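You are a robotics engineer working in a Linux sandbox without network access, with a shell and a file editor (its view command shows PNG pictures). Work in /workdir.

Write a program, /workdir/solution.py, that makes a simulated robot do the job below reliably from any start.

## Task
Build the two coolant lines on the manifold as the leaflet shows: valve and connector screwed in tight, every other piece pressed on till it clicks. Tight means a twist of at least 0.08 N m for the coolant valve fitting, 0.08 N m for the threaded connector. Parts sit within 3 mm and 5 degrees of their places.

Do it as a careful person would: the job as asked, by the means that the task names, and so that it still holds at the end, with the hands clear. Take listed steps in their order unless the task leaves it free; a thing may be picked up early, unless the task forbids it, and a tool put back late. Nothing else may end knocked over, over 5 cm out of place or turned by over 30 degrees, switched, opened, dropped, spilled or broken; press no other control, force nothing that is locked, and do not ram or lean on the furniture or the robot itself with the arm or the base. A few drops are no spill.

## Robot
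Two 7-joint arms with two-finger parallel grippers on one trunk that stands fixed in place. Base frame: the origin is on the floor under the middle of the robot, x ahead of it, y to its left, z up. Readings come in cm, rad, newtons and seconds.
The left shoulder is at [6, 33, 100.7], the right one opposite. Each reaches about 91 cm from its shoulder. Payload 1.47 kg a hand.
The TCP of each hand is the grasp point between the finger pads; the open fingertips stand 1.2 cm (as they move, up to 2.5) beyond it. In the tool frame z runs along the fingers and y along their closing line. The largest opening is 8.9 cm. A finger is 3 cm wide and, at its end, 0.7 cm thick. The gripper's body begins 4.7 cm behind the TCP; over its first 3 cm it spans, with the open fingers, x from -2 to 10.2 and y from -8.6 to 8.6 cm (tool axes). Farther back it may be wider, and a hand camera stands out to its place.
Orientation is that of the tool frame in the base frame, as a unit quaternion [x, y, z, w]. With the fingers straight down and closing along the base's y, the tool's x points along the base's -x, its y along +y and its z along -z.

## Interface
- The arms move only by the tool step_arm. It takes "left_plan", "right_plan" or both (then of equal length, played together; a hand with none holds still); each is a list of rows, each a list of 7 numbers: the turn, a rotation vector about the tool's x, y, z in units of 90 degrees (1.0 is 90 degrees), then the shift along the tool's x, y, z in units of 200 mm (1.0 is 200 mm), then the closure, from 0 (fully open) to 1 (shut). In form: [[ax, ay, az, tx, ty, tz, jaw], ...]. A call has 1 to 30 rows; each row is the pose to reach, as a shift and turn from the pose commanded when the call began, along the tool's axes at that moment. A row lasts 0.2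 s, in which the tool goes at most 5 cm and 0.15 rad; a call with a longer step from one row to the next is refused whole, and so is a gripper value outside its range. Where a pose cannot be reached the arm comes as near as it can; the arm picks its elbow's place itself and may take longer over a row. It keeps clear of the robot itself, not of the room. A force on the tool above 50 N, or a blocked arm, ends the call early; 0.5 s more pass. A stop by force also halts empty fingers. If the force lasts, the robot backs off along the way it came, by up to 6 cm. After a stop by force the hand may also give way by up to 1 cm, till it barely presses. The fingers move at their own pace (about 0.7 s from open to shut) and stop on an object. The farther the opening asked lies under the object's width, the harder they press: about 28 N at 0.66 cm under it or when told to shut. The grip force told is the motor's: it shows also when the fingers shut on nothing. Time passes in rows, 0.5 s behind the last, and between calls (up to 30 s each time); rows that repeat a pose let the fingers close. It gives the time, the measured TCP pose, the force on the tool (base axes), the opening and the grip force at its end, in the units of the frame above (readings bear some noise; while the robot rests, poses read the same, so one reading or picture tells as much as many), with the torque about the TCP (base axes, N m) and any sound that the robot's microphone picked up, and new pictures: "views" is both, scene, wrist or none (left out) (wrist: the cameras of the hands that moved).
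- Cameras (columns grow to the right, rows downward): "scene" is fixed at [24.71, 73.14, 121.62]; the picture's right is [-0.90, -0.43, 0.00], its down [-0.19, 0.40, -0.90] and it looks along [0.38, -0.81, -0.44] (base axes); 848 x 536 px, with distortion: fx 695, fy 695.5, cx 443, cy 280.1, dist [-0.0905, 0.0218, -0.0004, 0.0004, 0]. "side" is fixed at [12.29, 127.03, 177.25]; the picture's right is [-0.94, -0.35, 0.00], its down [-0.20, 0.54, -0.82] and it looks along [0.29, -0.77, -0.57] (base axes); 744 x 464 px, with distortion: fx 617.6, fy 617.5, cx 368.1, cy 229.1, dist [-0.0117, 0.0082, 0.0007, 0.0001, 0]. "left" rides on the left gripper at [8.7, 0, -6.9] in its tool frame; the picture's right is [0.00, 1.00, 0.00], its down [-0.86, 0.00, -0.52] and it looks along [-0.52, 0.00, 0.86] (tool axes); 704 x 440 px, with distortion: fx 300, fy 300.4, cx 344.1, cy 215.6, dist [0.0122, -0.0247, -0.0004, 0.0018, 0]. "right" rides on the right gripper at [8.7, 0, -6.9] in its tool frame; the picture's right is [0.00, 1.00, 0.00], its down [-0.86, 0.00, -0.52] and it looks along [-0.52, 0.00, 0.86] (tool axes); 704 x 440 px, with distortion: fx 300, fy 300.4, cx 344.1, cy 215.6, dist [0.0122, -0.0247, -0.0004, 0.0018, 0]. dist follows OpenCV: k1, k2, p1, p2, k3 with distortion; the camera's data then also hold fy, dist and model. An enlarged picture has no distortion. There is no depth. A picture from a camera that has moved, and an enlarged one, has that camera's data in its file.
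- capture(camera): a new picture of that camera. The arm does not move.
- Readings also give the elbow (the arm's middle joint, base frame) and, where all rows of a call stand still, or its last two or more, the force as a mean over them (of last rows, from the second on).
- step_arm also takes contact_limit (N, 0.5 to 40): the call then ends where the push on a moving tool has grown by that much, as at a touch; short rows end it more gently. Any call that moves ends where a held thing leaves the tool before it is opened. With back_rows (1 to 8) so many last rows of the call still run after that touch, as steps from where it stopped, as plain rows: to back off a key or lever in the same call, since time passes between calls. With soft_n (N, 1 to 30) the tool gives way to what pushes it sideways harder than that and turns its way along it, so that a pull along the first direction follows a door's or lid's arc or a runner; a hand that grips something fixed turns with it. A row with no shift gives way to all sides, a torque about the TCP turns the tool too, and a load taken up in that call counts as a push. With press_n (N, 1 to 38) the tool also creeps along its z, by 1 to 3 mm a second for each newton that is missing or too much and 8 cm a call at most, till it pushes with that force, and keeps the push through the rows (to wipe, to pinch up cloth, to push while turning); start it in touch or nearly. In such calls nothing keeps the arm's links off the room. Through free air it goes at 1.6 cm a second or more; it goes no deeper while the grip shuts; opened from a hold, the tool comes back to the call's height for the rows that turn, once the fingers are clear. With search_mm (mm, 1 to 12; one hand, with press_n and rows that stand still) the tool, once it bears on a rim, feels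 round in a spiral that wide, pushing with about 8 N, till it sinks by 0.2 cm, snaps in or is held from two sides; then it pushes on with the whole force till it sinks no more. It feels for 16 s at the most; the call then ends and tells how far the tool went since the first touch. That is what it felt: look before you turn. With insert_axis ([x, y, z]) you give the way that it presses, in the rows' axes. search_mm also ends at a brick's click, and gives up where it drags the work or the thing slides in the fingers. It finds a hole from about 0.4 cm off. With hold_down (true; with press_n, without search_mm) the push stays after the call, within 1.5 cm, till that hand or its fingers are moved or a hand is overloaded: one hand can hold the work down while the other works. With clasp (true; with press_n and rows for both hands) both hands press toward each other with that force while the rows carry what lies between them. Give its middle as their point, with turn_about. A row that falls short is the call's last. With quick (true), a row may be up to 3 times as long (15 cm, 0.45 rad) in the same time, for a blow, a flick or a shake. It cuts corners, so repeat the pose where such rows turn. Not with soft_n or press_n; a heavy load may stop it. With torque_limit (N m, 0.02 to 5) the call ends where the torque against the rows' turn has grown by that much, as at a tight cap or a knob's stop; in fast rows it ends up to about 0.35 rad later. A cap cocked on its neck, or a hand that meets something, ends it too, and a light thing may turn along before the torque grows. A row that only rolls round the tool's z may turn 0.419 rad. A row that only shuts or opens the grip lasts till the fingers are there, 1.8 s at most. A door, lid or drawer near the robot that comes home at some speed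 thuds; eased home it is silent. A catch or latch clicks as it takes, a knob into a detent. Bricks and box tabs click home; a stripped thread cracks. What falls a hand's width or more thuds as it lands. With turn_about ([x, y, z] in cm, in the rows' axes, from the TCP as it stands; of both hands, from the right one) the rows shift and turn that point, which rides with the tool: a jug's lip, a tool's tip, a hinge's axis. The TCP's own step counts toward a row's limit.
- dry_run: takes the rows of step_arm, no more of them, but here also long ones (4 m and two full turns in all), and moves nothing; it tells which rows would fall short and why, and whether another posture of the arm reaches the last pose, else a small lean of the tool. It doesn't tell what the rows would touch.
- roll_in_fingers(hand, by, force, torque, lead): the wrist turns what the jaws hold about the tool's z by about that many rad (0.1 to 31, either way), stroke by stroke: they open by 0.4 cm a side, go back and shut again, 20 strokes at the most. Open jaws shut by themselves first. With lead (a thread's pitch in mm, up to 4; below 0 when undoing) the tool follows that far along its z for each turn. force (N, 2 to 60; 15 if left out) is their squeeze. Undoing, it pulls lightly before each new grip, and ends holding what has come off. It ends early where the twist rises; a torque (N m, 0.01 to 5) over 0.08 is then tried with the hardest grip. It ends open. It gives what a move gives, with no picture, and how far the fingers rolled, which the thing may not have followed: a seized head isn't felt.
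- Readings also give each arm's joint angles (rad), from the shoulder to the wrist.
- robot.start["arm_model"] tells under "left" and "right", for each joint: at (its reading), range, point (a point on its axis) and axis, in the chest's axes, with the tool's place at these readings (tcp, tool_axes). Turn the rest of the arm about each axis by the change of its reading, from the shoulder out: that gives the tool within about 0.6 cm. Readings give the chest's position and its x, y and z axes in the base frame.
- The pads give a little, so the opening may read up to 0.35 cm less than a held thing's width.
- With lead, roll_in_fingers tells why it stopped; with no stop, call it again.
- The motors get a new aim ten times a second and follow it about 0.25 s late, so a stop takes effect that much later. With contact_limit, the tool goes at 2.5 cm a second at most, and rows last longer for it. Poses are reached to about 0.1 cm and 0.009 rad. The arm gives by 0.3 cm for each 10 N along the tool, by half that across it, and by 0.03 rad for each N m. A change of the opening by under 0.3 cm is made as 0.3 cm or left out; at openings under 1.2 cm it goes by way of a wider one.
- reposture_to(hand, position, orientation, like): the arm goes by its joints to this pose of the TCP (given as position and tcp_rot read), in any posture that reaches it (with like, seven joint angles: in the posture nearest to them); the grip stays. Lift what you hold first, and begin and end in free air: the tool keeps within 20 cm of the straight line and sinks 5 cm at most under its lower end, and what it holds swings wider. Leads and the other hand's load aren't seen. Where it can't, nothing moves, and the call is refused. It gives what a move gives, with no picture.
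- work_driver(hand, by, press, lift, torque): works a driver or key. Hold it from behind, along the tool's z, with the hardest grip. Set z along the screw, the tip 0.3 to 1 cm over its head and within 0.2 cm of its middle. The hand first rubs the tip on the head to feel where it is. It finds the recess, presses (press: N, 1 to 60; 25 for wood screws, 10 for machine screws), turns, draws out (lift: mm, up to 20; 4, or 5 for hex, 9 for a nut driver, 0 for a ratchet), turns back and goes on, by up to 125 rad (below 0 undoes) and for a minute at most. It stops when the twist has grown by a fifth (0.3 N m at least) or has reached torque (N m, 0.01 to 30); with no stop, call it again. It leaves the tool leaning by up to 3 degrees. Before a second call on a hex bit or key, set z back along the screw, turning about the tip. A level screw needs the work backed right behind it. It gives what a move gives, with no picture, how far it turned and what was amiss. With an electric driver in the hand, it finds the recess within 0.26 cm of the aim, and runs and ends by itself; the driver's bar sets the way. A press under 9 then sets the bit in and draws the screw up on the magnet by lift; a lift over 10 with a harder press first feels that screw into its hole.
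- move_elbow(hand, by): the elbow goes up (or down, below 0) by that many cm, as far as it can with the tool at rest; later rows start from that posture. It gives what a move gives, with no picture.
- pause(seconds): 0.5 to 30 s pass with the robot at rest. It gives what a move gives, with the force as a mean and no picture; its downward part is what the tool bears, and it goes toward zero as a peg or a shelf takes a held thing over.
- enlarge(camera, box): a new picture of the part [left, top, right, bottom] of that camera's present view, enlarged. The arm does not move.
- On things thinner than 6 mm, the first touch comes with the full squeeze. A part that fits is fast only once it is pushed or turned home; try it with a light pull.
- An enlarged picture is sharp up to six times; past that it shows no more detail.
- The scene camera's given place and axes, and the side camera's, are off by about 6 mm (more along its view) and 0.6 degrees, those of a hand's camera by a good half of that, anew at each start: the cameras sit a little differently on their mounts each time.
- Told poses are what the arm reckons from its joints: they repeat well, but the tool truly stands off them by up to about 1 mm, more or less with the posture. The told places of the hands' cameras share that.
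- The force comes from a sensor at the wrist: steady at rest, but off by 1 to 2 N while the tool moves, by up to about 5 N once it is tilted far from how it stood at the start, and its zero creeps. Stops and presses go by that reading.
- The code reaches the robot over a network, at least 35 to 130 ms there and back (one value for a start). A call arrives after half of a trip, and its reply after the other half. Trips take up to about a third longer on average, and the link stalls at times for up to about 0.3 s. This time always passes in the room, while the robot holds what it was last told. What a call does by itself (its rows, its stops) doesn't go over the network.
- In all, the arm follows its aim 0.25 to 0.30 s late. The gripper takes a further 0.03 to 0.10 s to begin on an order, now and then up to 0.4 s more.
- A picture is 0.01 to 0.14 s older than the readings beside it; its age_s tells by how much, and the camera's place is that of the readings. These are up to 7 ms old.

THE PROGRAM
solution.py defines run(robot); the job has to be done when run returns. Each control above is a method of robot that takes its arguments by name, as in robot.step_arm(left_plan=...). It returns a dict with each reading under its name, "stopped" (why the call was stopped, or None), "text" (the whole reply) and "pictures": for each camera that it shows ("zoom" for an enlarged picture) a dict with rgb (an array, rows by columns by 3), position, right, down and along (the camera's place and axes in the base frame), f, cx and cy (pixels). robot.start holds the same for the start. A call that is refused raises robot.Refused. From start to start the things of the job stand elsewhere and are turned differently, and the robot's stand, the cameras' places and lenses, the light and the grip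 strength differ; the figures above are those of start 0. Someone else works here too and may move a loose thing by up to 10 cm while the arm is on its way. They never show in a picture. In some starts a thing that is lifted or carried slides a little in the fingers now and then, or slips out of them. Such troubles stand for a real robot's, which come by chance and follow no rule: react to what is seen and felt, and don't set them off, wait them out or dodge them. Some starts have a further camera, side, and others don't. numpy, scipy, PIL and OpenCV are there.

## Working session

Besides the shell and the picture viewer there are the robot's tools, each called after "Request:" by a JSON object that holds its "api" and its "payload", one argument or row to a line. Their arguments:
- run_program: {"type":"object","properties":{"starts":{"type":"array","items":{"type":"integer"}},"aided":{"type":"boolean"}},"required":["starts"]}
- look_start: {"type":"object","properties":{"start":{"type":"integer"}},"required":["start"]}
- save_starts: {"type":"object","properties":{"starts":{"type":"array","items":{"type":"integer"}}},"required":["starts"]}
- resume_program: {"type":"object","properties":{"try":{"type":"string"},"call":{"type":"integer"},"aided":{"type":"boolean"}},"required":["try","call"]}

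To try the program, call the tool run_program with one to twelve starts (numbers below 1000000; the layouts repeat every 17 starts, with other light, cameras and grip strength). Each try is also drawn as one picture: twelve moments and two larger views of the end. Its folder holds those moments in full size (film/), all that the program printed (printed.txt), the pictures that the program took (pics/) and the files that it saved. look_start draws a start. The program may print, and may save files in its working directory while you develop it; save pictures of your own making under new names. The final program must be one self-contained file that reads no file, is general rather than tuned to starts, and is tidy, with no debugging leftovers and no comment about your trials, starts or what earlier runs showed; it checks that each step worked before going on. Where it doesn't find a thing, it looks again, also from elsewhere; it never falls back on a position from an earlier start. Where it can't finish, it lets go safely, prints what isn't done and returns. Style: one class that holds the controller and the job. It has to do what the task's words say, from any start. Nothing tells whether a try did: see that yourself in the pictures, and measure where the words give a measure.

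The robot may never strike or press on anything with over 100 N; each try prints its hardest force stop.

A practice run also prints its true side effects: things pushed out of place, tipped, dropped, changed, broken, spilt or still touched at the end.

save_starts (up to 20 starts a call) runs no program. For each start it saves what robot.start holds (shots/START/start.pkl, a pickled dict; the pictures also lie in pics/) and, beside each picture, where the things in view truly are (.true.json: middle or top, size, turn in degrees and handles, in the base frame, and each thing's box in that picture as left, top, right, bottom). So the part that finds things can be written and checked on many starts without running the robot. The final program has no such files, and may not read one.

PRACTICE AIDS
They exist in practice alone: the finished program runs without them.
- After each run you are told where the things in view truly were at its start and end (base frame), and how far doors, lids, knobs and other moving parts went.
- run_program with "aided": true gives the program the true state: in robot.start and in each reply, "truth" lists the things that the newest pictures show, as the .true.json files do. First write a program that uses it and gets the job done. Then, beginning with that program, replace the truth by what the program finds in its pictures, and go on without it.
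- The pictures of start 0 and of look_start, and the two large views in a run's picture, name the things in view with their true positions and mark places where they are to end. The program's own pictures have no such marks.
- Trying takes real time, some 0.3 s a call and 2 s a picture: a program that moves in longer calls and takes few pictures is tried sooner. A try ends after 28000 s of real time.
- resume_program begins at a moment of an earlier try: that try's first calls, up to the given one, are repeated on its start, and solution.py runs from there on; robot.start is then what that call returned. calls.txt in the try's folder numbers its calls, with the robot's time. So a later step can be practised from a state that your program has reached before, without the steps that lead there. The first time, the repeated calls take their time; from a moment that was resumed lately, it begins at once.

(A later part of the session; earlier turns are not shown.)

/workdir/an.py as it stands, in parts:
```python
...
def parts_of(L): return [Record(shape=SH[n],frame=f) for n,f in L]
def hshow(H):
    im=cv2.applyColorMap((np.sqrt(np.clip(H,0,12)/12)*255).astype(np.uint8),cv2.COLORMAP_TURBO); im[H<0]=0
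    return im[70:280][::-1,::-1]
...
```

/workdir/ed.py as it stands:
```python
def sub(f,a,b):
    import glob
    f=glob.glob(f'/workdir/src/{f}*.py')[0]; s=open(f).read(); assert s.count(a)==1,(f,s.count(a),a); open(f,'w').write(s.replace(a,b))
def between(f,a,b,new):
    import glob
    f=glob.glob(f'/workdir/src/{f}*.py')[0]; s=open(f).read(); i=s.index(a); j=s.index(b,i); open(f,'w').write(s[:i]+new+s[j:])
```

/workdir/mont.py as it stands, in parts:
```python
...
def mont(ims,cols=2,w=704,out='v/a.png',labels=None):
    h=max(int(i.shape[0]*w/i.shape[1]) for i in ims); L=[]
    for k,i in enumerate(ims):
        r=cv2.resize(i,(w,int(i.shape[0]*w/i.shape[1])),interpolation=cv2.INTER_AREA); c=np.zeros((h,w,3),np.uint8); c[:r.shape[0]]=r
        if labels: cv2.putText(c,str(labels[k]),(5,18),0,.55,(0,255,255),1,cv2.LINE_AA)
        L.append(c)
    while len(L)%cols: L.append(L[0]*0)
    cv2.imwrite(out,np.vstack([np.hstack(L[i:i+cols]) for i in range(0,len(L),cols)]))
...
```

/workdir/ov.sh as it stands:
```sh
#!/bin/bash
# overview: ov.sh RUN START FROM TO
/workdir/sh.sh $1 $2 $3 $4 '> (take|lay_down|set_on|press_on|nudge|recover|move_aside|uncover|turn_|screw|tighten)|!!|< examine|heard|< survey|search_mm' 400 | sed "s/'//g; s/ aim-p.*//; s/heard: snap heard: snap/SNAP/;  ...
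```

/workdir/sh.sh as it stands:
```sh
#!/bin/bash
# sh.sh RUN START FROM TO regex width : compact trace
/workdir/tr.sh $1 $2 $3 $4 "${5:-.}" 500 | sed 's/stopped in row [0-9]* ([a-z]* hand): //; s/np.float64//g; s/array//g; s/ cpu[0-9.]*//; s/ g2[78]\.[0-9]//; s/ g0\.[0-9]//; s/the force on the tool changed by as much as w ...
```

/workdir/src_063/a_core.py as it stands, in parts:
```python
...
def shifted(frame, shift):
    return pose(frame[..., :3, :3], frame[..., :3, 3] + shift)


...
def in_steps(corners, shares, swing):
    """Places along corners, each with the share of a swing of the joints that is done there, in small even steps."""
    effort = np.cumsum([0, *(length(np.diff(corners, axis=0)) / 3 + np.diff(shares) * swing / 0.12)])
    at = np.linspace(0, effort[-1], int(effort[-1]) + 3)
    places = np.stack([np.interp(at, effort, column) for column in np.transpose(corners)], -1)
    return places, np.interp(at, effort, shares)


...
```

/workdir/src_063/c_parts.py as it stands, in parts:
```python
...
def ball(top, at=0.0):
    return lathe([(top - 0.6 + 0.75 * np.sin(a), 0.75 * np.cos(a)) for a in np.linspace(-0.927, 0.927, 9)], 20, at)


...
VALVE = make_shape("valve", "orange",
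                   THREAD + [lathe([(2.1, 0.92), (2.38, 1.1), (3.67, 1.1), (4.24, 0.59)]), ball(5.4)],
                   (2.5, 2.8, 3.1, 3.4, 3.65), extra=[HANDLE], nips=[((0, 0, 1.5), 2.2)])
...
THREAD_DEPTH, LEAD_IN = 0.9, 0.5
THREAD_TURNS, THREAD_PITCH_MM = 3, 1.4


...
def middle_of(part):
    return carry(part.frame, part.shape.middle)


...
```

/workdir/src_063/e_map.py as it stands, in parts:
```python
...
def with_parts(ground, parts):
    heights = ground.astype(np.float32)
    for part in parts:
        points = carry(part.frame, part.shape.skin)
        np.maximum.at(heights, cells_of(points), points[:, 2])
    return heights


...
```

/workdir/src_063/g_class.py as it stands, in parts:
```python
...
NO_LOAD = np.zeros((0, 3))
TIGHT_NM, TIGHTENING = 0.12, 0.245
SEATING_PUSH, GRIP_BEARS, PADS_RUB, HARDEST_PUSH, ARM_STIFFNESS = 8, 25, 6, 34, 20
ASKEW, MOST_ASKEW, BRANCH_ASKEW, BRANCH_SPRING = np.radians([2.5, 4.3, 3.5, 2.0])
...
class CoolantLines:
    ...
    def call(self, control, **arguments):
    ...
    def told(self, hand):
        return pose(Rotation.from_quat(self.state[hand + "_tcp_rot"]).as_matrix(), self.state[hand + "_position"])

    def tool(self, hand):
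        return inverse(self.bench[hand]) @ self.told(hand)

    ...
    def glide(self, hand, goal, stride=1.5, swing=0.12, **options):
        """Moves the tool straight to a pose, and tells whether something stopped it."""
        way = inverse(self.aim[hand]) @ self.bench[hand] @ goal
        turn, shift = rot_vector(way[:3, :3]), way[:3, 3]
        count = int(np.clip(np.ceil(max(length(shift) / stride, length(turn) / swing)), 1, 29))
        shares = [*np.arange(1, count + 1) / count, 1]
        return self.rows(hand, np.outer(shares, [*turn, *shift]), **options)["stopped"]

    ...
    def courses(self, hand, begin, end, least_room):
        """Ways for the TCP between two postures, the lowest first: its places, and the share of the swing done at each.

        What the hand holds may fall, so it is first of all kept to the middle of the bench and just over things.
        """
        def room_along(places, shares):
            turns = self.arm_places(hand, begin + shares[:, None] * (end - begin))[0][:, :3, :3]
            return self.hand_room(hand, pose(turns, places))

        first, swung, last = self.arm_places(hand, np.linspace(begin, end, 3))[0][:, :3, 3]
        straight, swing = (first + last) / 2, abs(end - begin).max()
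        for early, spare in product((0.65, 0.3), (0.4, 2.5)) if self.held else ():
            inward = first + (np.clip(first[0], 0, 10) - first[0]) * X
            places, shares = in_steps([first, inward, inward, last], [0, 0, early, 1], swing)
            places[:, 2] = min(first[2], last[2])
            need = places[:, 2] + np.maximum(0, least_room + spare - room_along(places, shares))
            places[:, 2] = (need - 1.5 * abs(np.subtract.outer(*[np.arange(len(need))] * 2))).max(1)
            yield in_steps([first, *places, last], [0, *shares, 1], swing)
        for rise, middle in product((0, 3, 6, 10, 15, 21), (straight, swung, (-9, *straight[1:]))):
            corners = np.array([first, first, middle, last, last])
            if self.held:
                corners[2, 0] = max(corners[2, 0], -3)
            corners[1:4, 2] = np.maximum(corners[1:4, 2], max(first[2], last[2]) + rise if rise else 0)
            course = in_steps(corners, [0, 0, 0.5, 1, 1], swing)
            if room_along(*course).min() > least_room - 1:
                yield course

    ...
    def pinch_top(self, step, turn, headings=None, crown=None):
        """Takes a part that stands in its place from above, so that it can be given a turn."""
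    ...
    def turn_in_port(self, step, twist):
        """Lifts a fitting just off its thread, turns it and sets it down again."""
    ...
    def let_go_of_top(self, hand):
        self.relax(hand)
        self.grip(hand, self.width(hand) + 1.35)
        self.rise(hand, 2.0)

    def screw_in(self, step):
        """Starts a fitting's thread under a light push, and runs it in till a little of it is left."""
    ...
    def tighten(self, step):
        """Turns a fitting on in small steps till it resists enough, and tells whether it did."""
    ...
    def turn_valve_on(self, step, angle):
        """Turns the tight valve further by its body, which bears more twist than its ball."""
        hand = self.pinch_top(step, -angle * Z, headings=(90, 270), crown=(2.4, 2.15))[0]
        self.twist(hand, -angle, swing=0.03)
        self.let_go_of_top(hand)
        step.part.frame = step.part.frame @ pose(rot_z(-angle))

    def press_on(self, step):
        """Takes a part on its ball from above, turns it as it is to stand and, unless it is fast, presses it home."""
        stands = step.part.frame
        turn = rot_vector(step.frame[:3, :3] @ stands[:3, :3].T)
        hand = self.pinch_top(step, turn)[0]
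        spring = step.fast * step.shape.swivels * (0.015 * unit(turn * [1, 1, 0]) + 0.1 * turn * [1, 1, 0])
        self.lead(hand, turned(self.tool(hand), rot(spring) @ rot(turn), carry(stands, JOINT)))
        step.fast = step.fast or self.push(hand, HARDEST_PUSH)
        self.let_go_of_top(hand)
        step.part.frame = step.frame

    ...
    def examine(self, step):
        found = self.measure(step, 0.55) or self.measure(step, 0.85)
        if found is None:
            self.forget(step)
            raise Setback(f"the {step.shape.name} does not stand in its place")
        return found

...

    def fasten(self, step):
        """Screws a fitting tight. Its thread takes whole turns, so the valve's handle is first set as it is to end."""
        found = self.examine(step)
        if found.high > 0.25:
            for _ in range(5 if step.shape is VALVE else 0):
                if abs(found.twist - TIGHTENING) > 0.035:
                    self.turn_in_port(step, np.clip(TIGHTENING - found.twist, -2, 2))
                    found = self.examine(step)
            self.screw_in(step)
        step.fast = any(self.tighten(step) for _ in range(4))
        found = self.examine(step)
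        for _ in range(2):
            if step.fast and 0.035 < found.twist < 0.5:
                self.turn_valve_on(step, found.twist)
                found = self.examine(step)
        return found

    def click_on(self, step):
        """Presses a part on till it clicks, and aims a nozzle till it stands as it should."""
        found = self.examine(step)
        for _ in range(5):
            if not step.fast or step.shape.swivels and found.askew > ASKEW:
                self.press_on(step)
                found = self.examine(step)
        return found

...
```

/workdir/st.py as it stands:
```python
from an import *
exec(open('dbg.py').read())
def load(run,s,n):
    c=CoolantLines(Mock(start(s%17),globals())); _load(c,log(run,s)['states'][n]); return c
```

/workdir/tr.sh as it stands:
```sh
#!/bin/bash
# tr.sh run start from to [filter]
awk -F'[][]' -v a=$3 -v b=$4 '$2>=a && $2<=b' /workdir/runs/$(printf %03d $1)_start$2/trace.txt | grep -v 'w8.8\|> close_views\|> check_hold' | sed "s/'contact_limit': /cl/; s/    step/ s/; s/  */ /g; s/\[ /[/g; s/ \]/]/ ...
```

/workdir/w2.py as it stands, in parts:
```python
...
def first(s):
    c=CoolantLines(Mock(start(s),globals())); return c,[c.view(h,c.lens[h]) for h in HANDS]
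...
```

```bash
cd /workdir && python - <<'E'
from ed import *
between('g','    def fasten(self, step):','    def click_on(self, step):','''    def screw_tight(self, step):
        """Screws a fitting tight. Its thread takes whole turns, so the valve's handle is first set as it is to end.

        It is set by turning against the thread, which would otherwise catch too early.
        """
        found = self.examine(step)
        if found.high > 0.25:
            for _ in range(7 if step.shape is VALVE else 0):
                if abs(found.twist - THREAD_CATCH) > 0.035:
                    self.turn_in_port(step, min((THREAD_CATCH - found.twist) % (2 * np.pi), 2))
                    found = self.examine(step)
            self.screw_in(step)
        step.fast = any(self.tighten(step) for _ in range(4))
        found = self.examine(step)
        for _ in range(2):
            if step.fast and 0.035 < found.twist < 0.5:
                self.turn_valve_on(step, found.twist)
                found = self.examine(step)
        return found

    def fasten(self, step):
        """Screws a fitting tight, and the valve anew if its handle has ended askew."""
        found = self.screw_tight(step)
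        for _ in range(2):
            if step.fast and abs(found.twist) > MOST_ASKEW:
                self.unscrew(step)
                found = self.screw_tight(step)
        return found

''')
sub('g','''    def press_on(self, step):
''','''    def unscrew(self, step):
        """Takes the valve off its thread and leaves it standing in the port."""
        step.fast = False
        self.turn_valve_on(step, -0.6)
        hand = self.pinch_top(step, 0.8 * Z)[0]
        for _ in range(3):
            if self.call("roll_in_fingers", hand=hand, by=-4 * np.pi, force=15, lead=-THREAD_PITCH_MM)["stopped"]:
                break
        self.aim[hand] = self.told(hand)
        self.glide(hand, shifted(self.tool(hand), -1.0 * Z), 0.08, contact_limit=4)
        self.let_go_of_top(hand)

    def press_on(self, step):
''')
sub('g','TIGHT_NM, TIGHTENING = 0.12, 0.245','TIGHT_NM, TIGHTENING = 0.12, 0.245')
sub('c','THREAD_TURNS, THREAD_PITCH_MM = 3, 1.4','THREAD_TURNS, THREAD_PITCH_MM = 3, 1.4\nTHREAD_CATCH = 0.24  # How far, in rad, a fitting turns before its thread takes it.')
sub('g','''"""Turns the tight valve further by its body, which bears more twist than its ball."""''','''"""Turns the tight valve on, or back, by its body, which bears more twist than its ball."""''')
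sub('g','''        What the hand holds may fall, so it is first of all kept to the middle of the bench and just over things.
''','''        What the hand holds may fall, so it is first of all kept to the middle of the bench and just over things, and
        on a long way behind the manifold.
''')
sub('g','''        for early, spare in product((0.65, 0.3), (0.4, 2.5)) if self.held else ():
            inward = first + (np.clip(first[0], 0, 10) - first[0]) * X
            places, shares = in_steps([first, inward, inward, last], [0, 0, early, 1], swing)
''','''        depths = (6, 0) if abs(last[1] - first[1]) > 8 else (0,)
        for depth, early, spare in product(depths, (0.65, 0.3), (0.4, 2.5)) if self.held else ():
            inward, onward = (end + (np.clip(end[0], depth, 10) - end[0]) * X for end in (first, last))
            places, shares = in_steps([first, inward, inward, onward, last], [0, 0, early, 1, 1], swing)
''')
E
grep -n "inward, onward" -B8 -A8 src/g_class.py; sed -n 70,110p sim.py
```

```text
254-        def room_along(places, shares):
255-            turns = self.arm_places(hand, begin + shares[:, None] * (end - begin))[0][:, :3, :3]
256-            return self.hand_room(hand, pose(turns, places))
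257-
258-        first, swung, last = self.arm_places(hand, np.linspace(begin, end, 3))[0][:, :3, 3]
259-        straight, swing = (first + last) / 2, abs(end - begin).max()
260-        depths = (6, 0) if abs(last[1] - first[1]) > 8 else (0,)
261-        for depth, early, spare in product(depths, (0.65, 0.3), (0.4, 2.5)) if self.held else ():
262:            inward, onward = (end + (np.clip(end[0], depth, 10) - end[0]) * X for end in (first, last))
263:            places, shares = in_steps([first, inward, inward, onward, last], [0, 0, early, 1, 1], swing)
264-            places[:, 2] = min(first[2], last[2])
265-            need = places[:, 2] + np.maximum(0, least_room + spare - room_along(places, shares))
266-            places[:, 2] = (need - 1.5 * abs(np.subtract.outer(*[np.arange(len(need))] * 2))).max(1)
267-            yield in_steps([first, *places, last], [0, *shares, 1], swing)
268-        for rise, middle in product((0, 3, 6, 10, 15, 21), (straight, swung, (-9, *straight[1:]))):
269-            corners = np.array([first, first, middle, last, last])
270-            if self.held:
271-                corners[2, 0] = max(corners[2, 0], -3)
        h=c.pinch_top(step,-1.9*Z)[0]; c.twist(h,-1.7); c.let_go_of_top(h)
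        step.part.frame=step.frame@pose(rot_z(0.1)); return True
    c.tighten=tighten
    def examine(step):
        middle, facing = carry(step.frame, step.shape.middle), step.part.frame[:3, 1] if step.shape is VALVE else None
        c.close_views(c.nearest_hand(middle), middle, step.shape.radius + 2.5, 0.55, facing)
        tw=yaw_of(step.frame[:3,:3].T@step.part.frame[:3,:3]); hi=0.0 if step.fast else 0.4
        if step.shape is not VALVE: tw=step.shape.wide*((tw+np.pi/2)%np.pi-np.pi/2)
        step.part.frame=step.frame@pose(rot_z(tw),hi*Z); c.remap()
        return Record(twist=tw,high=hi,askew=0.0)
    c.examine=examine
    def bt(step):
        m=carry(step.frame,4.5*Z); c.close_views(c.nearest_hand(m),m,6.5,0.7); return 0.0
    c.branch_twist=bt
    pushed=[None]; bpu=c.best_push
    def best_push(part,hands):
        p=bpu(part,hands); pushed[0]=p and (part,p); return p
    c.best_push=best_push
    def survey(*a):
        if pushed[0]:
            part,p=pushed[0]; pushed[0]=None; f=shifted(part.frame,p.shift); H=with_parts(c.ground,c.others(part))
            part.frame=shifted(f,-max(0,headroom(H,carry(f,part.shape.skin)))*Z); c.remap(); out.append(f'push:{part.shape.name[:3]}{p.shift[:2].round()}')
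    c.survey=survey
    def note(name,fmt):
        f=getattr(c,name)
        def g(*a):
            t=time.process_time(); r=f(*a); m=fmt(a,r)
            if m: out.append(m); verbose and print(m,f'{time.process_time()-t:.0f}s',flush=True)
            return r
        setattr(c,name,g)
    note('lay_down',lambda a,r:'mv:'+c.loose[-1].shape.name[:3]+(str(middle_of(c.loose[-1]).round()) if verbose else ''))
    if verbose:
        for nm in('move_aside','uncover','nudge'): note(nm,lambda a,r,nm=nm:f'  {nm} {a[0].shape.name} {middle_of(a[0]).round()} {r}')
    note('carry_out',lambda a,r:a[0].shape.name[:3].upper())
    def pr(*a): out.append('!'+a[0].replace('Setback: ','')); verbose and print(*a,flush=True)
    an.print=pr; an.ATTEMPTS=3
    t=time.process_time()
    try: c.build(); ok=all(x.done for x in c.steps); c.persist(c.withdraw,c.clear_hand)
    except Exception: ok=False; out.append(traceback.format_exc()[-500:])
    return f"{s:2d} {'OK ' if ok else 'BAD'} rows{M.rows} cpu{time.process_time()-t:.0f} y{ymin[0]:.1f} free{np.sort(FREE)[:6].round(2).tolist()} carry n{len(car)} high{sum(p[2]>11 for p in car)} front{sum(p[0]<-3 for p in car)} "+' '.join(out),c
def one(s): return simulate(s)[0]
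```

```bash
cd /workdir && ./ov.sh 63 74 0 640 170 | grep -v "examine\|turn_\|screw\|tighten"; ./sh.sh 63 74 405 432 . 170
```

```text
[129] < survey [(bra, 0.85), (fla, 0.93), (val, 0.84), (rou, 0.95), (rou, 0.92), (con, 0.76), (lon, 0.78), (sho, 0.87)]
[129] > move_aside branch
[129] > uncover branch
[129] > nudge branch
[194] < survey [(bra, 0.92), (fla, 0.93), (val, 0.87), (rou, 0.93), (rou, 0.92), (con, 0.73), (lon, 0.8), (sho, 0.89)]
[194] > move_aside branch
[194] > take branch
[210] > lay_down 
[215] > move_aside flat nozzle
[215] > take flat nozzle
[229] > lay_down 
[235] > move_aside round nozzle
[235] > take round nozzle
[254] > lay_down 
[259] > move_aside round nozzle
[259] > take round nozzle
[276] > lay_down 
[283] > take valve
[313] > set_on valve
[411] > take connector
[430] !! Setback: the fingers did not close on the connector.
[430] > recover 
[472] < survey [(bra, 0.94), (fla, 0.94), (rou, 0.95), (rou, 0.95), (con, 0.73), (lon, 0.83), (sho, 0.87)]
[472] > take connector
[472] > move_aside connector
[472] > uncover connector
[472] > move_aside connector
[472] > nudge connector
[472] !! Setback: the fingers cannot get at the connector.
[472] > recover 
[528] < survey [(bra, 0.91), (fla, 0.94), (rou, 0.96), (rou, 0.95), (con, 0.74), (lon, 0.89), (sho, 0.82)]
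[528] > take connector
[528] > move_aside connector
[528] > uncover connector
[528] > move_aside connector
[528] > nudge connector
[528] !! Setback: the fingers cannot get at the connector.
[528] > recover 
[577] < survey [(bra, 0.91), (fla, 0.93), (rou, 0.94), (rou, 0.94), (con, 0.71), (lon, 0.82), (sho, 0.88)]
[577] > take connector
[577] > move_aside connector
[577] > take connector
[601] > lay_down 
[609] > take connector
[625] > set_on connector
[407] go r n36 p[-1.71 6.88 12.48] q[0.47 0.14 -0.28 2.38 -1.25 0.56 -1.86] dq0.06
[410] go r n13 p[-0.57 4.04 13.36] q[0.59 0.3 -0.35 2.12 -0.71 1. -0.93] dq0.06
[411] < examine valve {'high': 0.107, 'twist': -0.003, 'askew': 0.014}
[411] > carry_out connector
[411] > take connector
[411] fitting_pinch right merit2.42 val2.37 w2.18 d0.57 z[0.17 0.01 -0.98] axis[0.99 0. -0.16] foot[-2.43 0. 2.2]
[415] go r n20 p[10.96 -28.62 11.37] q[0.04 0.22 -0.82 2.28 0.24 0.73 -0.86] dq0.01
[421] go r n23 p[6.91 -23.1 8.98] q[0.04 0.21 -0.55 2.9 0.17 -0.62 1.72] dq0.07
[422] fitting_pinch right merit2.22 val2.22 w2.20 d0.49 z[0.17 0.01 -0.98] axis[0.98 0. -0.19] foot[-2.41 0. 2.33]
[425] go r n15 p[12.63 -26.51 8.34] q[0.03 0.27 -0.73 2.38 0.42 0.41 2.82] dq0.02
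[427] s r p[12.62 -26.52 8.35] F[0. 0. -0.2] Tz0.02 w3.36 aim-p[0.11 -0.03 -0.03] n2 q[0.03 0.27 -0.73 2.38 0.42 0.41 2.82]
[428] s r {cl8} p[12.64 -26.54 5.03] F[0.49 0.21 -0.3] Tz0.01 w3.36 aim-p[0.09 -0.01 -0.01] n4 q[-0.06 0.36 -0.61 2.37 0.58 0.35 2.71]
[429] s r {cl3} p[12.7 -26.61 2.8] F[0.07 -0.21 0.] Tz0.02 w3.36 aim-p[0.03 0.06 0.02] n10 q[-0.13 0.42 -0.52 2.35 0.67 0.3 2.63]
[430] s r p[12.71 -26.61 2.81] F[0.21 -0.35 -0.2] Tz0.02 w0.0 g23.1 aim-p[0.02 0.05 0.01] n2 q[-0.13 0.42 -0.52 2.35 0.67 0.3 2.63]
[430] !! Setback: the fingers did not close on the connector.
[430] > recover 
[431] s r p[12.71 -26.61 2.81] F[0.07 -0.35 0.] Tz0.02 w0.8 aim-p[0.02 0.05 0.01] n2 q[-0.13 0.42 -0.52 2.35 0.67 0.3 2.63]
[432] s r {cl15} p[12.73 -26.63 6.4] F[0.42 -0.14 0.] Tz0.02 w0.8 aim-p[-0.02 0.02 -0.] n4 q[-0.02 0.33 -0.66 2.37 0.52 0.38 2.74]
[432] > survey 
```

```bash
cd /workdir && sed -i 's/inward, onward = (end + (np.clip(end\[0\], depth, 10) - end\[0\]) \* X for end in (first, last))/inward, onward = (spot + (np.clip(spot[0], depth, 10) - spot[0]) * X for spot in (first, last))/' src/g_class.py && python an.py 63 74 | tr ' ' '\n' | awk -F: '{c=substr($2,2)+0; if (c>=411&&c<=625) printf "%s ",$0}'; ./sh.sh 63 74 472 609 'pinch|lay|take|cl3| w[012]\.' 170 | head -30
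```

```text
79:c411:close_ 80:c416:close_ 81:c422:close_ 82:c426:take 83:c438:survey 84:c439:survey 85:c442:survey 86:c443:survey 87:c446:survey 88:c447:survey 89:c450:survey 90:c451:survey 91:c454:survey 92:c455:survey 93:c458:survey 94:c459:survey 95:c462:survey 96:c463:survey 97:c467:survey 98:c468:survey 99:c471:survey 100:c472:survey 101:c482:survey 102:c483:survey 103:c498:survey 104:c499:survey 105:c503:survey 106:c504:survey 107:c509:survey 108:c510:survey 109:c513:survey 110:c514:survey 111:c518:survey 112:c519:survey 113:c523:survey 114:c524:survey 115:c527:survey 116:c528:survey 117:c537:survey 118:c538:survey 119:c545:survey 120:c546:survey 121:c549:survey 122:c550:survey 123:c553:survey 124:c554:survey 125:c559:survey 126:c560:survey 127:c564:survey 128:c565:survey 129:c568:survey 130:c569:survey 131:c572:survey 132:c573:survey 133:c576:survey 134:c577:survey 135:c586:close_ 136:c591:close_ 137:c594:take 138:c601:check_ 139:c613:close_ 140:c616:close_ 141:c618:take 142:c625:check_ [472] > take connector
[472] fitting_pinch None
[528] > take connector
[528] fitting_pinch None
[577] > take connector
[577] fitting_pinch None
[577] > take connector
[577] moving_pinch right merit1.34 val1.19 w1.50 d0.37 z[0.06 -0.3 -0.95] axis[0.99 0. 0.14] foot[-4.1 0. 1.55]
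[591] moving_pinch right merit-0.01 val-0.17 w1.50 d0.29 z[0.19 -0.18 -0.97] axis[1. 0. -0.] foot[-3.97 -0. 2.18]
[595] s r p[16.54 -30.15 10.37] F[-0.21 -0.5 -0.1] Tz0.03 w2.72 stops so far: 1 aim-p[-0.03 -0. -0.1] n2 q[-0.14 0.3 -0.61 2.26 -0.05 0.45 2.44]
[596] s r {cl8} p[16.1 -29.8 5.14] F[0.21 -0.35 0.] Tz0.0 w2.72 stops so far: 1 aim-p[0. 0.04 -0.04] n5 q[-0.2 0.42 -0.54 2.29 0.04 0.31 2.41]
[597] s r {cl3} p[16.54 -30.07 2.97] F[0. -0.14 -0.1] Tz0.01 w2.72 stops so far: 1 aim-p[-0.03 -0.09 0.01] n10 q[-0.24 0.49 -0.5 2.25 0.08 0.28 2.38]
[598] s r p[16.55 -30.06 2.97] F[0. -0.14 -0.2] Tz0.01 w1.48 stops so far: 1 aim-p[-0.03 -0.1 0.01] n2 q[-0.24 0.49 -0.5 2.25 0.08 0.28 2.38]
[599] s r {cl8} p[16.28 -29.79 4.38] F[0.35 -0.35 -0.1] Tz0.0 w1.48 stops so far: 1 aim-p[-0.02 -0.01 0.04] n5 q[-0.2 0.45 -0.53 2.27 0.06 0.31 2.4]
[600] s r {cl8} p[16.33 -29.72 9.87] F[0.07 -0.35 -0.3] Tz0.01 w1.48 stops so far: 1 aim-p[-0.05 -0.06 -0.01] n5 q[-0.14 0.31 -0.61 2.25 -0.06 0.46 2.46]
[601] > lay_down 
[605] s r {cl8} p[-2.28 12.36 4.56] F[-0.14 -0.57 -0.3] Tz0.01 w1.48 stops so far: 1 aim-p[-0.03 0. -0.14] n3 q[0.09 0.48 0.04 2.03 -0. 0.62 0.92]
[606] s r {cl8} p[-2.29 12.41 4.45] F[-0.07 -0.5 -0.1] Tz0.01 w1.48 stops so far: 1 aim-p[-0.01 -0.04 -0.03] n2 q[0.09 0.49 0.04 2.02 -0.01 0.62 0.92]
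[607] s r {cl2.5} p[-2.26 12.34 3.1] F[0.14 -0.71 0.] Tz0.0 w1.48 stops so far: 1 aim-p[-0.04 0.03 0.02] n10 q[0.08 0.52 0.04 2.03 -0.01 0.59 0.91]
[608] s r p[-2.26 12.34 3.11] F[0. -0.42 0.2] Tz0.01 w2.36 stops so far: 1 aim-p[-0.04 0.03 0.01] n2 q[0.08 0.52 0.04 2.03 -0.01 0.59 0.91]
[609] s r {cl8} p[-2.29 12.3 7.1] F[-0.07 -0.35 -0.3] Tz0.0 w2.36 stops so far: 1 aim-p[0.02 0.04 0.01] n4 q[0.08 0.43 0.04 2.03 0. 0.68 0.9]
[609] > take connector
[609] fitting_pinch right merit3.13 val3.80 w2.13 d0.34 z[-0.17 -0. -0.98] axis[0.99 0. -0.17] foot[-3.12 -0. 2.45]
```

```bash
cd /workdir && python an.py 63 74 '[80,81,82,135,136,137]' 3 480; grep -n "stops so far" runs/063_start74/trace.txt | head -2 | cut -c1-330; grep -l "stops so far" runs/0[56]*/trace.txt; grep -B3 -m1 "stops so far" runs/063_start74/trace.txt | cut -c1-250
```

```text
362:[485]    step r  p[ -4.06 -25.84  11.54] F[ 0.64  0.21 -0.4 ] Tz-0.03 w8.88 g0.1 stops so far: 1 stopped in row 4 (right hand): the arm was blocked (arm near the robot's body)  aim-p[0. 0. 0.] n6 q[-0.44 -0.01  0.55  2.98  1.54 -0.67 -0.06]
363:[486]    step r  p[ -4.05 -25.82  11.55] F[ 0.5  -0.07 -0.2 ] Tz-0.01 w8.88 g0.1 stops so far: 1  aim-p[-0.01 -0.01 -0.01] n2 q[-0.44 -0.01  0.55  2.97  1.54 -0.67 -0.06]
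runs/059_start10/trace.txt
runs/060_start28/trace.txt
runs/063_start74/trace.txt
runs/063_start75/trace.txt
[480]    go r n49 STRAYED p[ -6.69 -17.    21.22] q[-0.48 -0.03  0.86  2.56  2.2  -1.01 -0.57] dq0.55
[481]    go r n6  p[ -5.87 -27.59  11.25] q[-0.59  0.1   0.71  2.87  1.79 -0.79 -0.27] dq0.02
[484]    step r  p[ -5.87 -27.55  11.27] F[ 0.57 -0.14 -0.1 ] Tz-0.02 w8.88 g0.1   aim-p[ 0.02  0.01 -0.04] n2 q[-0.59  0.1   0.71  2.87  1.79 -0.79 -0.27]
[485]    step r  p[ -4.06 -25.84  11.54] F[ 0.64  0.21 -0.4 ] Tz-0.03 w8.88 g0.1 stops so far: 1 stopped in row 4 (right hand): the arm was blocked (arm near the robot's body)  aim-p[0. 0. 0.] n6 q[-0.44 -0.01  0.55  2.98  1.54 -0.67 -0.06]
```

View /workdir/v/a.png

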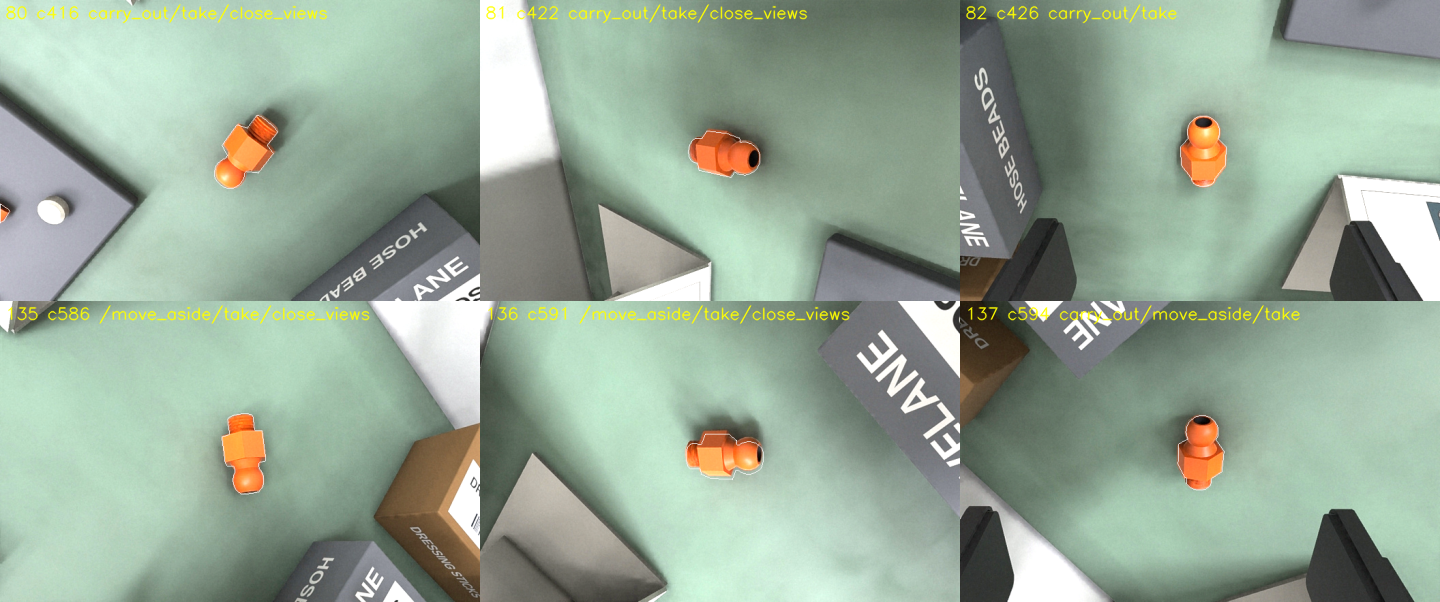

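```bash
cd /workdir && sed -n 1,30p src/e_map.py; sed -n 95,172p src/e_map.py; sed -n 1,135p src/f_grasp.py
```

```text
# ---------------------------------------------------------------- the height map of the bench

CELL = 0.2
CORNER = np.array([-30.0, -56.0])
FLOOR = np.stack(np.meshgrid(np.arange(-30, 40, CELL), np.arange(-56, 56, CELL), [0.0], indexing="ij"), -1)[:, :, 0]
BACK, BESIDE = FLOOR[..., 0], abs(FLOOR[..., 1])
FINGER_MARGINS = (0.0, 0.2, 0.4, 0.7)
LEAFLET_SLOPE = 2.7
BOARD_TOP, BOARD_LIGHT = 1.0, (32, 118)
TALLEST, VOID = 10.5, -50.0
MANIFOLD_BOXES = (((-BASE_HALF[0], -BASE_HALF[1], 0), (*BASE_HALF, BASE_TOP)),
                  ((-BLOCK_HALF[0], -BLOCK_HALF[1], 0), (*BLOCK_HALF, BLOCK_TOP)),
                  ((0, -0.9, 0), (INLET_REACH, 0.9, BLOCK_TOP)))


def disc(radius):
    ticks = np.arange(-int(radius + 0.01), int(radius + 0.01) + 1)
    return (np.hypot(*np.meshgrid(ticks, ticks)) <= radius + 0.3).astype(np.uint8)


def spread(heights, radius):
    return cv2.dilate(heights.astype(np.float32), disc(radius / CELL))


def cells_of(points):
    cells = np.clip(((points[..., :2] - CORNER) / CELL + 0.5).astype(int), 0, np.array(BACK.shape) - 1)
    return cells[..., 0], cells[..., 1]


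def headroom(heights, points):


def carve(views, base, boards, parts):
    """For each cell, the level above which the views see past it to the bench, a board or the manifold."""
    floors = []
    for view in views:
        pixels = np.stack(np.indices(view.open.shape)[::-1], -1)
        on_board = spread(boards, 0.4)[cells_of(on_level(view, pixels, BOARD_TOP))] > 0
        light = np.minimum(view.soft.mean(-1), 255)
        even = abs(light / (cv2.medianBlur(light.astype(np.uint8), 31) + 1.0) - 1) < 0.15
        floor = (even & (is_bench(view.soft) | on_board & is_grey(view.soft, *BOARD_LIGHT))).astype(np.uint8)
        floor = cv2.morphologyEx(cv2.morphologyEx(floor, cv2.MORPH_OPEN, disc(2)), cv2.MORPH_CLOSE, disc(2))
        for low, high in MANIFOLD_BOXES:
            corners = box_points(np.subtract(low, 0.25), np.add(high, 0.25), 20)
            if carry(view.to_camera, corners)[:, 2].min() > 3:
                cv2.fillConvexPoly(floor, cv2.convexHull(project(view, corners).astype(np.int32)), 1)
        floors.append(floor & view.open)
    plastic = [cv2.dilate(covered(view, parts), disc(6)) for view in views]
    heights, below = base.copy(), 0.0
    for level in [*np.arange(0.25, 3.1, 0.25), *np.arange(3.5, TALLEST + 0.1, 0.7)]:
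        past = np.max([flattened(view, floor, below) for view, floor in zip(views, floors)], 0) > 0.5
        borne = below <= heights + 0.8 * (heights > 0)
        heights[borne & ~past & (share_of(views, plastic, below) < 0.45) & (level > base)] = level
        below = level
    things = np.where(heights > base + 0.3, heights, 0).astype(np.float32)
    return np.maximum(base, cv2.morphologyEx(things, cv2.MORPH_OPEN, disc(1)))


def cut_to_labels(views, heights, area):
    """Lowers the boxes in a map to the level at which the views agree on their white labels."""
    white = [is_grey(cv2.dilate(view.soft, disc(2)), 115, 500) for view in views]
    levels = np.arange(2.5, 8, 0.5)
    shares = np.array([share_of(views, white, level) for level in levels])
    for patch in patches_of(opened(area & (heights > 3), 2.5)):
        best = np.argmax((shares[:, patch] ** 4).sum(1) / (shares[:, patch].sum(1) + 1))
        box = spread(opened(patch & (shares[best] > 0.8), 1.0), 5.0) > 0
        heights = np.where(box, np.minimum(heights, levels[best] + 0.4), heights)
    return heights


def free_depth(views):
    """Where the bench's front edge lies and, all along the bench, where the things at its back begin."""
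    bare = opened(np.max([flattened(view, is_bench(view.soft) & view.open, 0) for view in views], 0) > 0.5, 0.6)
    front = BACK[np.argmax((bare & (BESIDE < 30)).sum(1) * CELL > 20), 0]
    reach = np.where(bare & (BACK < 20), BACK, 12).max(0, keepdims=True).astype(np.float32)
    return front, cv2.erode(cv2.morphologyEx(reach, cv2.MORPH_CLOSE, np.ones((1, 45))), np.ones((1, 15)))


def map_ground(views, front, back, parts):
    """The heights of the bare bench, boards and manifold, and of all that stands there besides the parts."""
    area = (BACK > front) & (BACK < back)
    boards = find_boards(views, area)
    base = boards * BOARD_TOP
    for low, high in MANIFOLD_BOXES:
        within = (FLOOR[..., :2] > np.subtract(low[:2], 0.05)) & (FLOOR[..., :2] < np.add(high[:2], 0.05))
        base[within.all(-1)] = high[2]
    heights = cut_to_labels(views, carve(views, base, boards, parts), area)
    heights[boards & (BESIDE > 30) & (heights > BOARD_TOP + 1)] = TALLEST  # Tools of bright steel mirror the bench.
    heights = np.where(BACK > back - 0.3, np.maximum(base, 0.4 + (BACK - back) * LEAFLET_SLOPE), heights)
    heights = np.where(BACK < front + 0.7, np.where(BACK < front - 0.5, VOID, base), heights)
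    return heights.astype(np.float32)


def with_parts(ground, parts):
    heights = ground.astype(np.float32)
    for part in parts:
        points = carry(part.frame, part.shape.skin)
        np.maximum.at(heights, cells_of(points), points[:, 2])
    return heights


def make_terrain(heights):
    """A height map, widened by the margins that fingers, hand and arm keep."""
    coarse = cv2.dilate(spread(heights, 0.5)[2::5, 2::5], disc(ARM_RADIUS / CELL / 5))
    return Record(fingers=[spread(heights, margin) for margin in FINGER_MARGINS], hand=spread(heights, 1.2),
                  passing=spread(heights, 2.2), arm=coarse.repeat(5, 0).repeat(5, 1))


# ---------------------------------------------------------------- ways to hold a part

PLAY, TIP_GAP = 0.35, 0.15
FITTING, MOVING, GATHERING = range(3)
TILTS = np.radians([0, 10, -10, 20, -20, 30, -30, 42, -42, 55, -55])


@lru_cache(maxsize=None)
def finger_sweep(width):
    """Points on the outside of the room that the fingers need to close on this width, in the tool frame."""
    inner, tip = width / 2, fingertip(width)
    outer = inner + PLAY + PAD_THICK
    pad = box_points((-PAD_HALF, inner, tip - PAD_LENGTH), (PAD_HALF, outer, tip), 0.55)
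    pad = pad[(abs(pad[:, 0]) == PAD_HALF) | (pad[:, 2] == tip) | (pad[:, 1] == outer) & (pad[:, 2] > tip - 1.2)]
    backing = box_points((-0.9, outer + 0.55, tip - PAD_LENGTH), (0.9, outer + 0.55, tip - 0.9), 0.65)
    return np.vstack([pad, backing, pad * [1, -1, 1], backing * [1, -1, 1]])


def pad_depth(points, tip):
    """How far points in the tool frame lie inside the edge of the pads."""
    return np.minimum(PAD_HALF - abs(points[..., 0]), PAD_LENGTH / 2 - abs(points[..., 2] - tip + PAD_LENGTH / 2))


def closing_lines(part, purpose):
    """Lines along which the fingers may close on a part, each with the width and where the two pads may touch.

    Fitting needs a hold by the waist; moving, any hold that leaves the part as it lies. For gathering, the fingers
    close across its middle in any direction, and it turns between them as it will.
    """
    shape, turn = part.shape, part.frame[:3, :3]
    level = np.arctan2(-turn[2, 0], turn[2, 1])
    around = [X] if shape.wide else rot_z(level + np.radians(np.arange(0, 180, 15))) @ X

    def across(line, spots, points):
        low, high = (points @ line).min(), (points @ line).max()
        spots = facing = spots + line * ((low + high) / 2 - spots.mean(0) @ line)
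        if shape is VALVE and 2.45 < high - low < 4.5:
            facing = HANDLE[abs(HANDLE @ line) > abs(HANDLE @ line).max() - 0.02]
        return Record(line=line, width=high - low, spots=spots, facing=facing)

    if purpose == GATHERING:
        return [across(line @ turn, shape.skin.mean(0)[None], shape.skin)
                for line in rot_z(np.radians(np.arange(0, 180, 15))) @ X]
    band = shape.skin[(shape.skin[:, 2] > shape.waist[0, 2] - 0.1) & (shape.skin[:, 2] < shape.waist[-1, 2] + 0.1)]
    lines = [across(line, shape.waist, band) for line in around]
    if purpose == MOVING:
        for line, (point, width) in product(around, shape.nips):
            spots = np.array([point], float)
            lines.append(Record(line=line, width=width, spots=spots, facing=spots))
        if shape is not BRANCH and abs(turn[2, 2]) < 0.35:
            lines.append(across(unit(turn[:, 2] * [1, 1, 0]) @ turn, np.zeros((1, 3)), shape.skin))
            lines[-1].facing = np.array([shape.height * Z + 0.28 * turn[2]])
    return [entry for entry in lines if abs(turn[2] @ entry.line) < 0.55]


def pinches_along(part, entry, terrain):
    """Tool poses that close along one line with the fingers as deep as the terrain lets them go, and their merit."""
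    line, spots = part.frame[:3, :3] @ entry.line, carry(part.frame, entry.spots)
    down = unit(line * line[2] - Z)
    level = np.cross(line, down)
    width = round(entry.width, 1)
    tip, sweep = fingertip(width), finger_sweep(width)
    turns = np.concatenate([np.stack([level, line, down], -1) @ rot_y(TILTS) @ rot_z(flip) for flip in (0.0, np.pi)])
    reach = np.ptp(spots @ level) / 2 + 1.3
    sideways = np.linspace(-reach, reach, 2 * int(reach / 0.3) + 1)[:, None, None] * level
    tools = pose(turns, spots.mean(0) + sideways - (tip - 1.3) * turns[:, :, 2]).reshape(-1, 4, 4)
    points = carry(tools, sweep)
    for _ in range(1 if abs(line[2]) < 0.02 else 3):
        rise = np.clip(TIP_GAP - headroom(terrain.fingers[1], points), 0, 3)[:, None] * down / down[2]
        tools, points = shifted(tools, rise), points + rise[:, None]
    depths, facing = (pad_depth(carry(inverse(tools) @ part.frame, touch), tip)
                      for touch in (entry.spots, entry.facing))
    depths = np.minimum(depths, facing.max(1, keepdims=True))
    keep = (depths.max(1) > 0.28) & (headroom(terrain.fingers[1], points) > 0.1)
    tools, points, depths = tools[keep], points[keep], depths[keep]
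    own = carry(inverse(tools) @ part.frame, part.shape.skin[::4])
    beside = abs(own[..., 1]) - entry.width / 2
    in_the_way = (abs(own[..., 0]) < PAD_HALF + 0.25) & (own[..., 2] < tip + 0.1) & (beside > 0.03) & (beside < 1.8)
    keep = (~in_the_way.any(1) & (own[..., 2].min(1) > -4)
            & (headroom(terrain.hand, carry(tools, hand_points(round(width + 1, 1))[1])) > 0.6))
    tools, points, depths = tools[keep], points[keep], depths[keep]
    spare = sum(extra * (headroom(terrain.fingers[i], points) > 0.05) for i, extra in ((2, 0.2), (3, 0.3)))
    heights = np.where(depths > 0.12, entry.spots[:, 2], np.nan)
    span = np.nan_to_num(np.fmax.reduce(heights, 1) - np.fmin.reduce(heights, 1))
    merit = 2.5 * np.minimum(depths.max(1), 0.7) + 0.4 * np.minimum(span, 1.8) + 1.4 * spare - 1.2 * abs(line[2])
    return [Record(tool=tool, width=entry.width, opening=min(WIDEST, entry.width + 2 * PLAY + room), down=down,
                   depth=depth, merit=value + 0.4 * (tool[:3, 2] @ down - 1))
            for tool, room, depth, value in zip(tools, spare, depths.max(1), merit)]


def pinches(part, terrain, purpose):
    return [pinch for entry in closing_lines(part, purpose) for pinch in pinches_along(part, entry, terrain)]


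def slides(part, heights):
    """Shifts by which a part can slide over a map, each with the part as it would then lie."""
    low, skin = -spread(-heights, 0.5), carry(part.frame, part.shape.skin[::3])
    least = min(0, headroom(low, skin)) - 0.25
    for heading, distance in product(np.radians(np.arange(0, 360, 22.5)), (2.5, 5.0, 8.0)):
        shift = distance * rot_z(heading) @ X
        path = skin + np.linspace(0, 1, 14)[:, None, None] * shift
        if headroom(low, path).min() > least and low[cells_of(path[-1].mean(0) + 2.5 * unit(shift))] >= 0:
            drop = max(0, headroom(heights, path[-1]))
            yield shift, Record(shape=part.shape, frame=shifted(part.frame, shift - drop * Z))


def room_around(part, heights):
    """How far, on the whole, a lying part is from steps in a map."""
    skin = carry(part.frame, part.shape.skin)
    level = abs(heights - heights[cells_of(skin.mean(0))]) < 0.3
    return np.minimum(cv2.distanceTransform(level.astype(np.uint8), cv2.DIST_L2, 5)[cells_of(skin)] * CELL, 3).mean()


def pushing_tools(part, shift, aside, terrain, with_part):
    """Tool poses from which the shut fingertips, this far aside of its middle, push a part along; with their merit."""
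    fingers, body = hand_points(0.0)
    skin = carry(part.frame, part.shape.skin)
    path = np.linspace(0, 1, 10)[:, None, None, None] * (shift + 0.5 * unit(shift))
    tips = (skin.mean(0) * [1, 1, 0] + aside * np.cross(Z, unit(shift))
            - np.arange(0.5, part.shape.radius + 3, 0.25)[:, None] * unit(shift))
    found = []
    for spin, lean in product(np.radians([0, 90, 180, 270]), (0 * X, 0.4 * X, -0.4 * X, 0.4 * Y, -0.4 * Y, -0.7 * Y)):
        turn = rot(lean) @ rot_z(np.arctan2(shift[1], shift[0]) + spin) @ TOOL_DOWN
        tools = pose(turn, tips - fingertip(0) * turn[:, 2])
        rise = TIP_GAP - headroom(terrain.fingers[1], carry(tools, fingers[::2]) + path).min(0)
        tools = shifted(tools, np.maximum(rise, TIP_GAP)[:, None] * Z)
        own = carry(inverse(tools), skin[::3] - 0.7 * unit(shift))
        bite = np.min([PAD_HALF - abs(own[..., 0]), PAD_THICK - abs(own[..., 1]) + 0.3, fingertip(0) - own[..., 2]], 0)
        clear = ((headroom(with_part.fingers[1], carry(tools, fingers)) > 0.1) & (bite.max(1) > 0.25)
                 & (headroom(terrain.hand, carry(tools, body) + path).min(0) > 0.5))
        found += [(tool, -0.5 * length(lean) - 0.5 * up) for tool, up in zip(tools[clear][:1], rise[clear])]
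    return found


def upright_tools(step, held, width, terrain, in_advance=False):
```

```bash
cd /workdir && python - <<'E'
from st import *
L=log(63,74); ims=[]
for g,loose,*_ in L['snaps'][1:5]:
    H=with_parts(g,parts_of(loose)); im=hshow(H); print([(n,middle_of(p).round(1)) for (n,f),p in zip(loose,parts_of(loose)) if n=='connector'])
    ims.append(cv2.resize(im[:,im.shape[1]//2:],None,fx=3,fy=3,interpolation=0))
mont(ims,2,750)
E
```

```text
[('connector', array([ 13.6, -26.4,   1.1]))]
[('connector', array([ 18.4, -29. ,   1. ]))]
[('connector', array([ 18.6, -29. ,   0.8]))]
[('connector', array([ 18.3, -29. ,   1.1]))]
```

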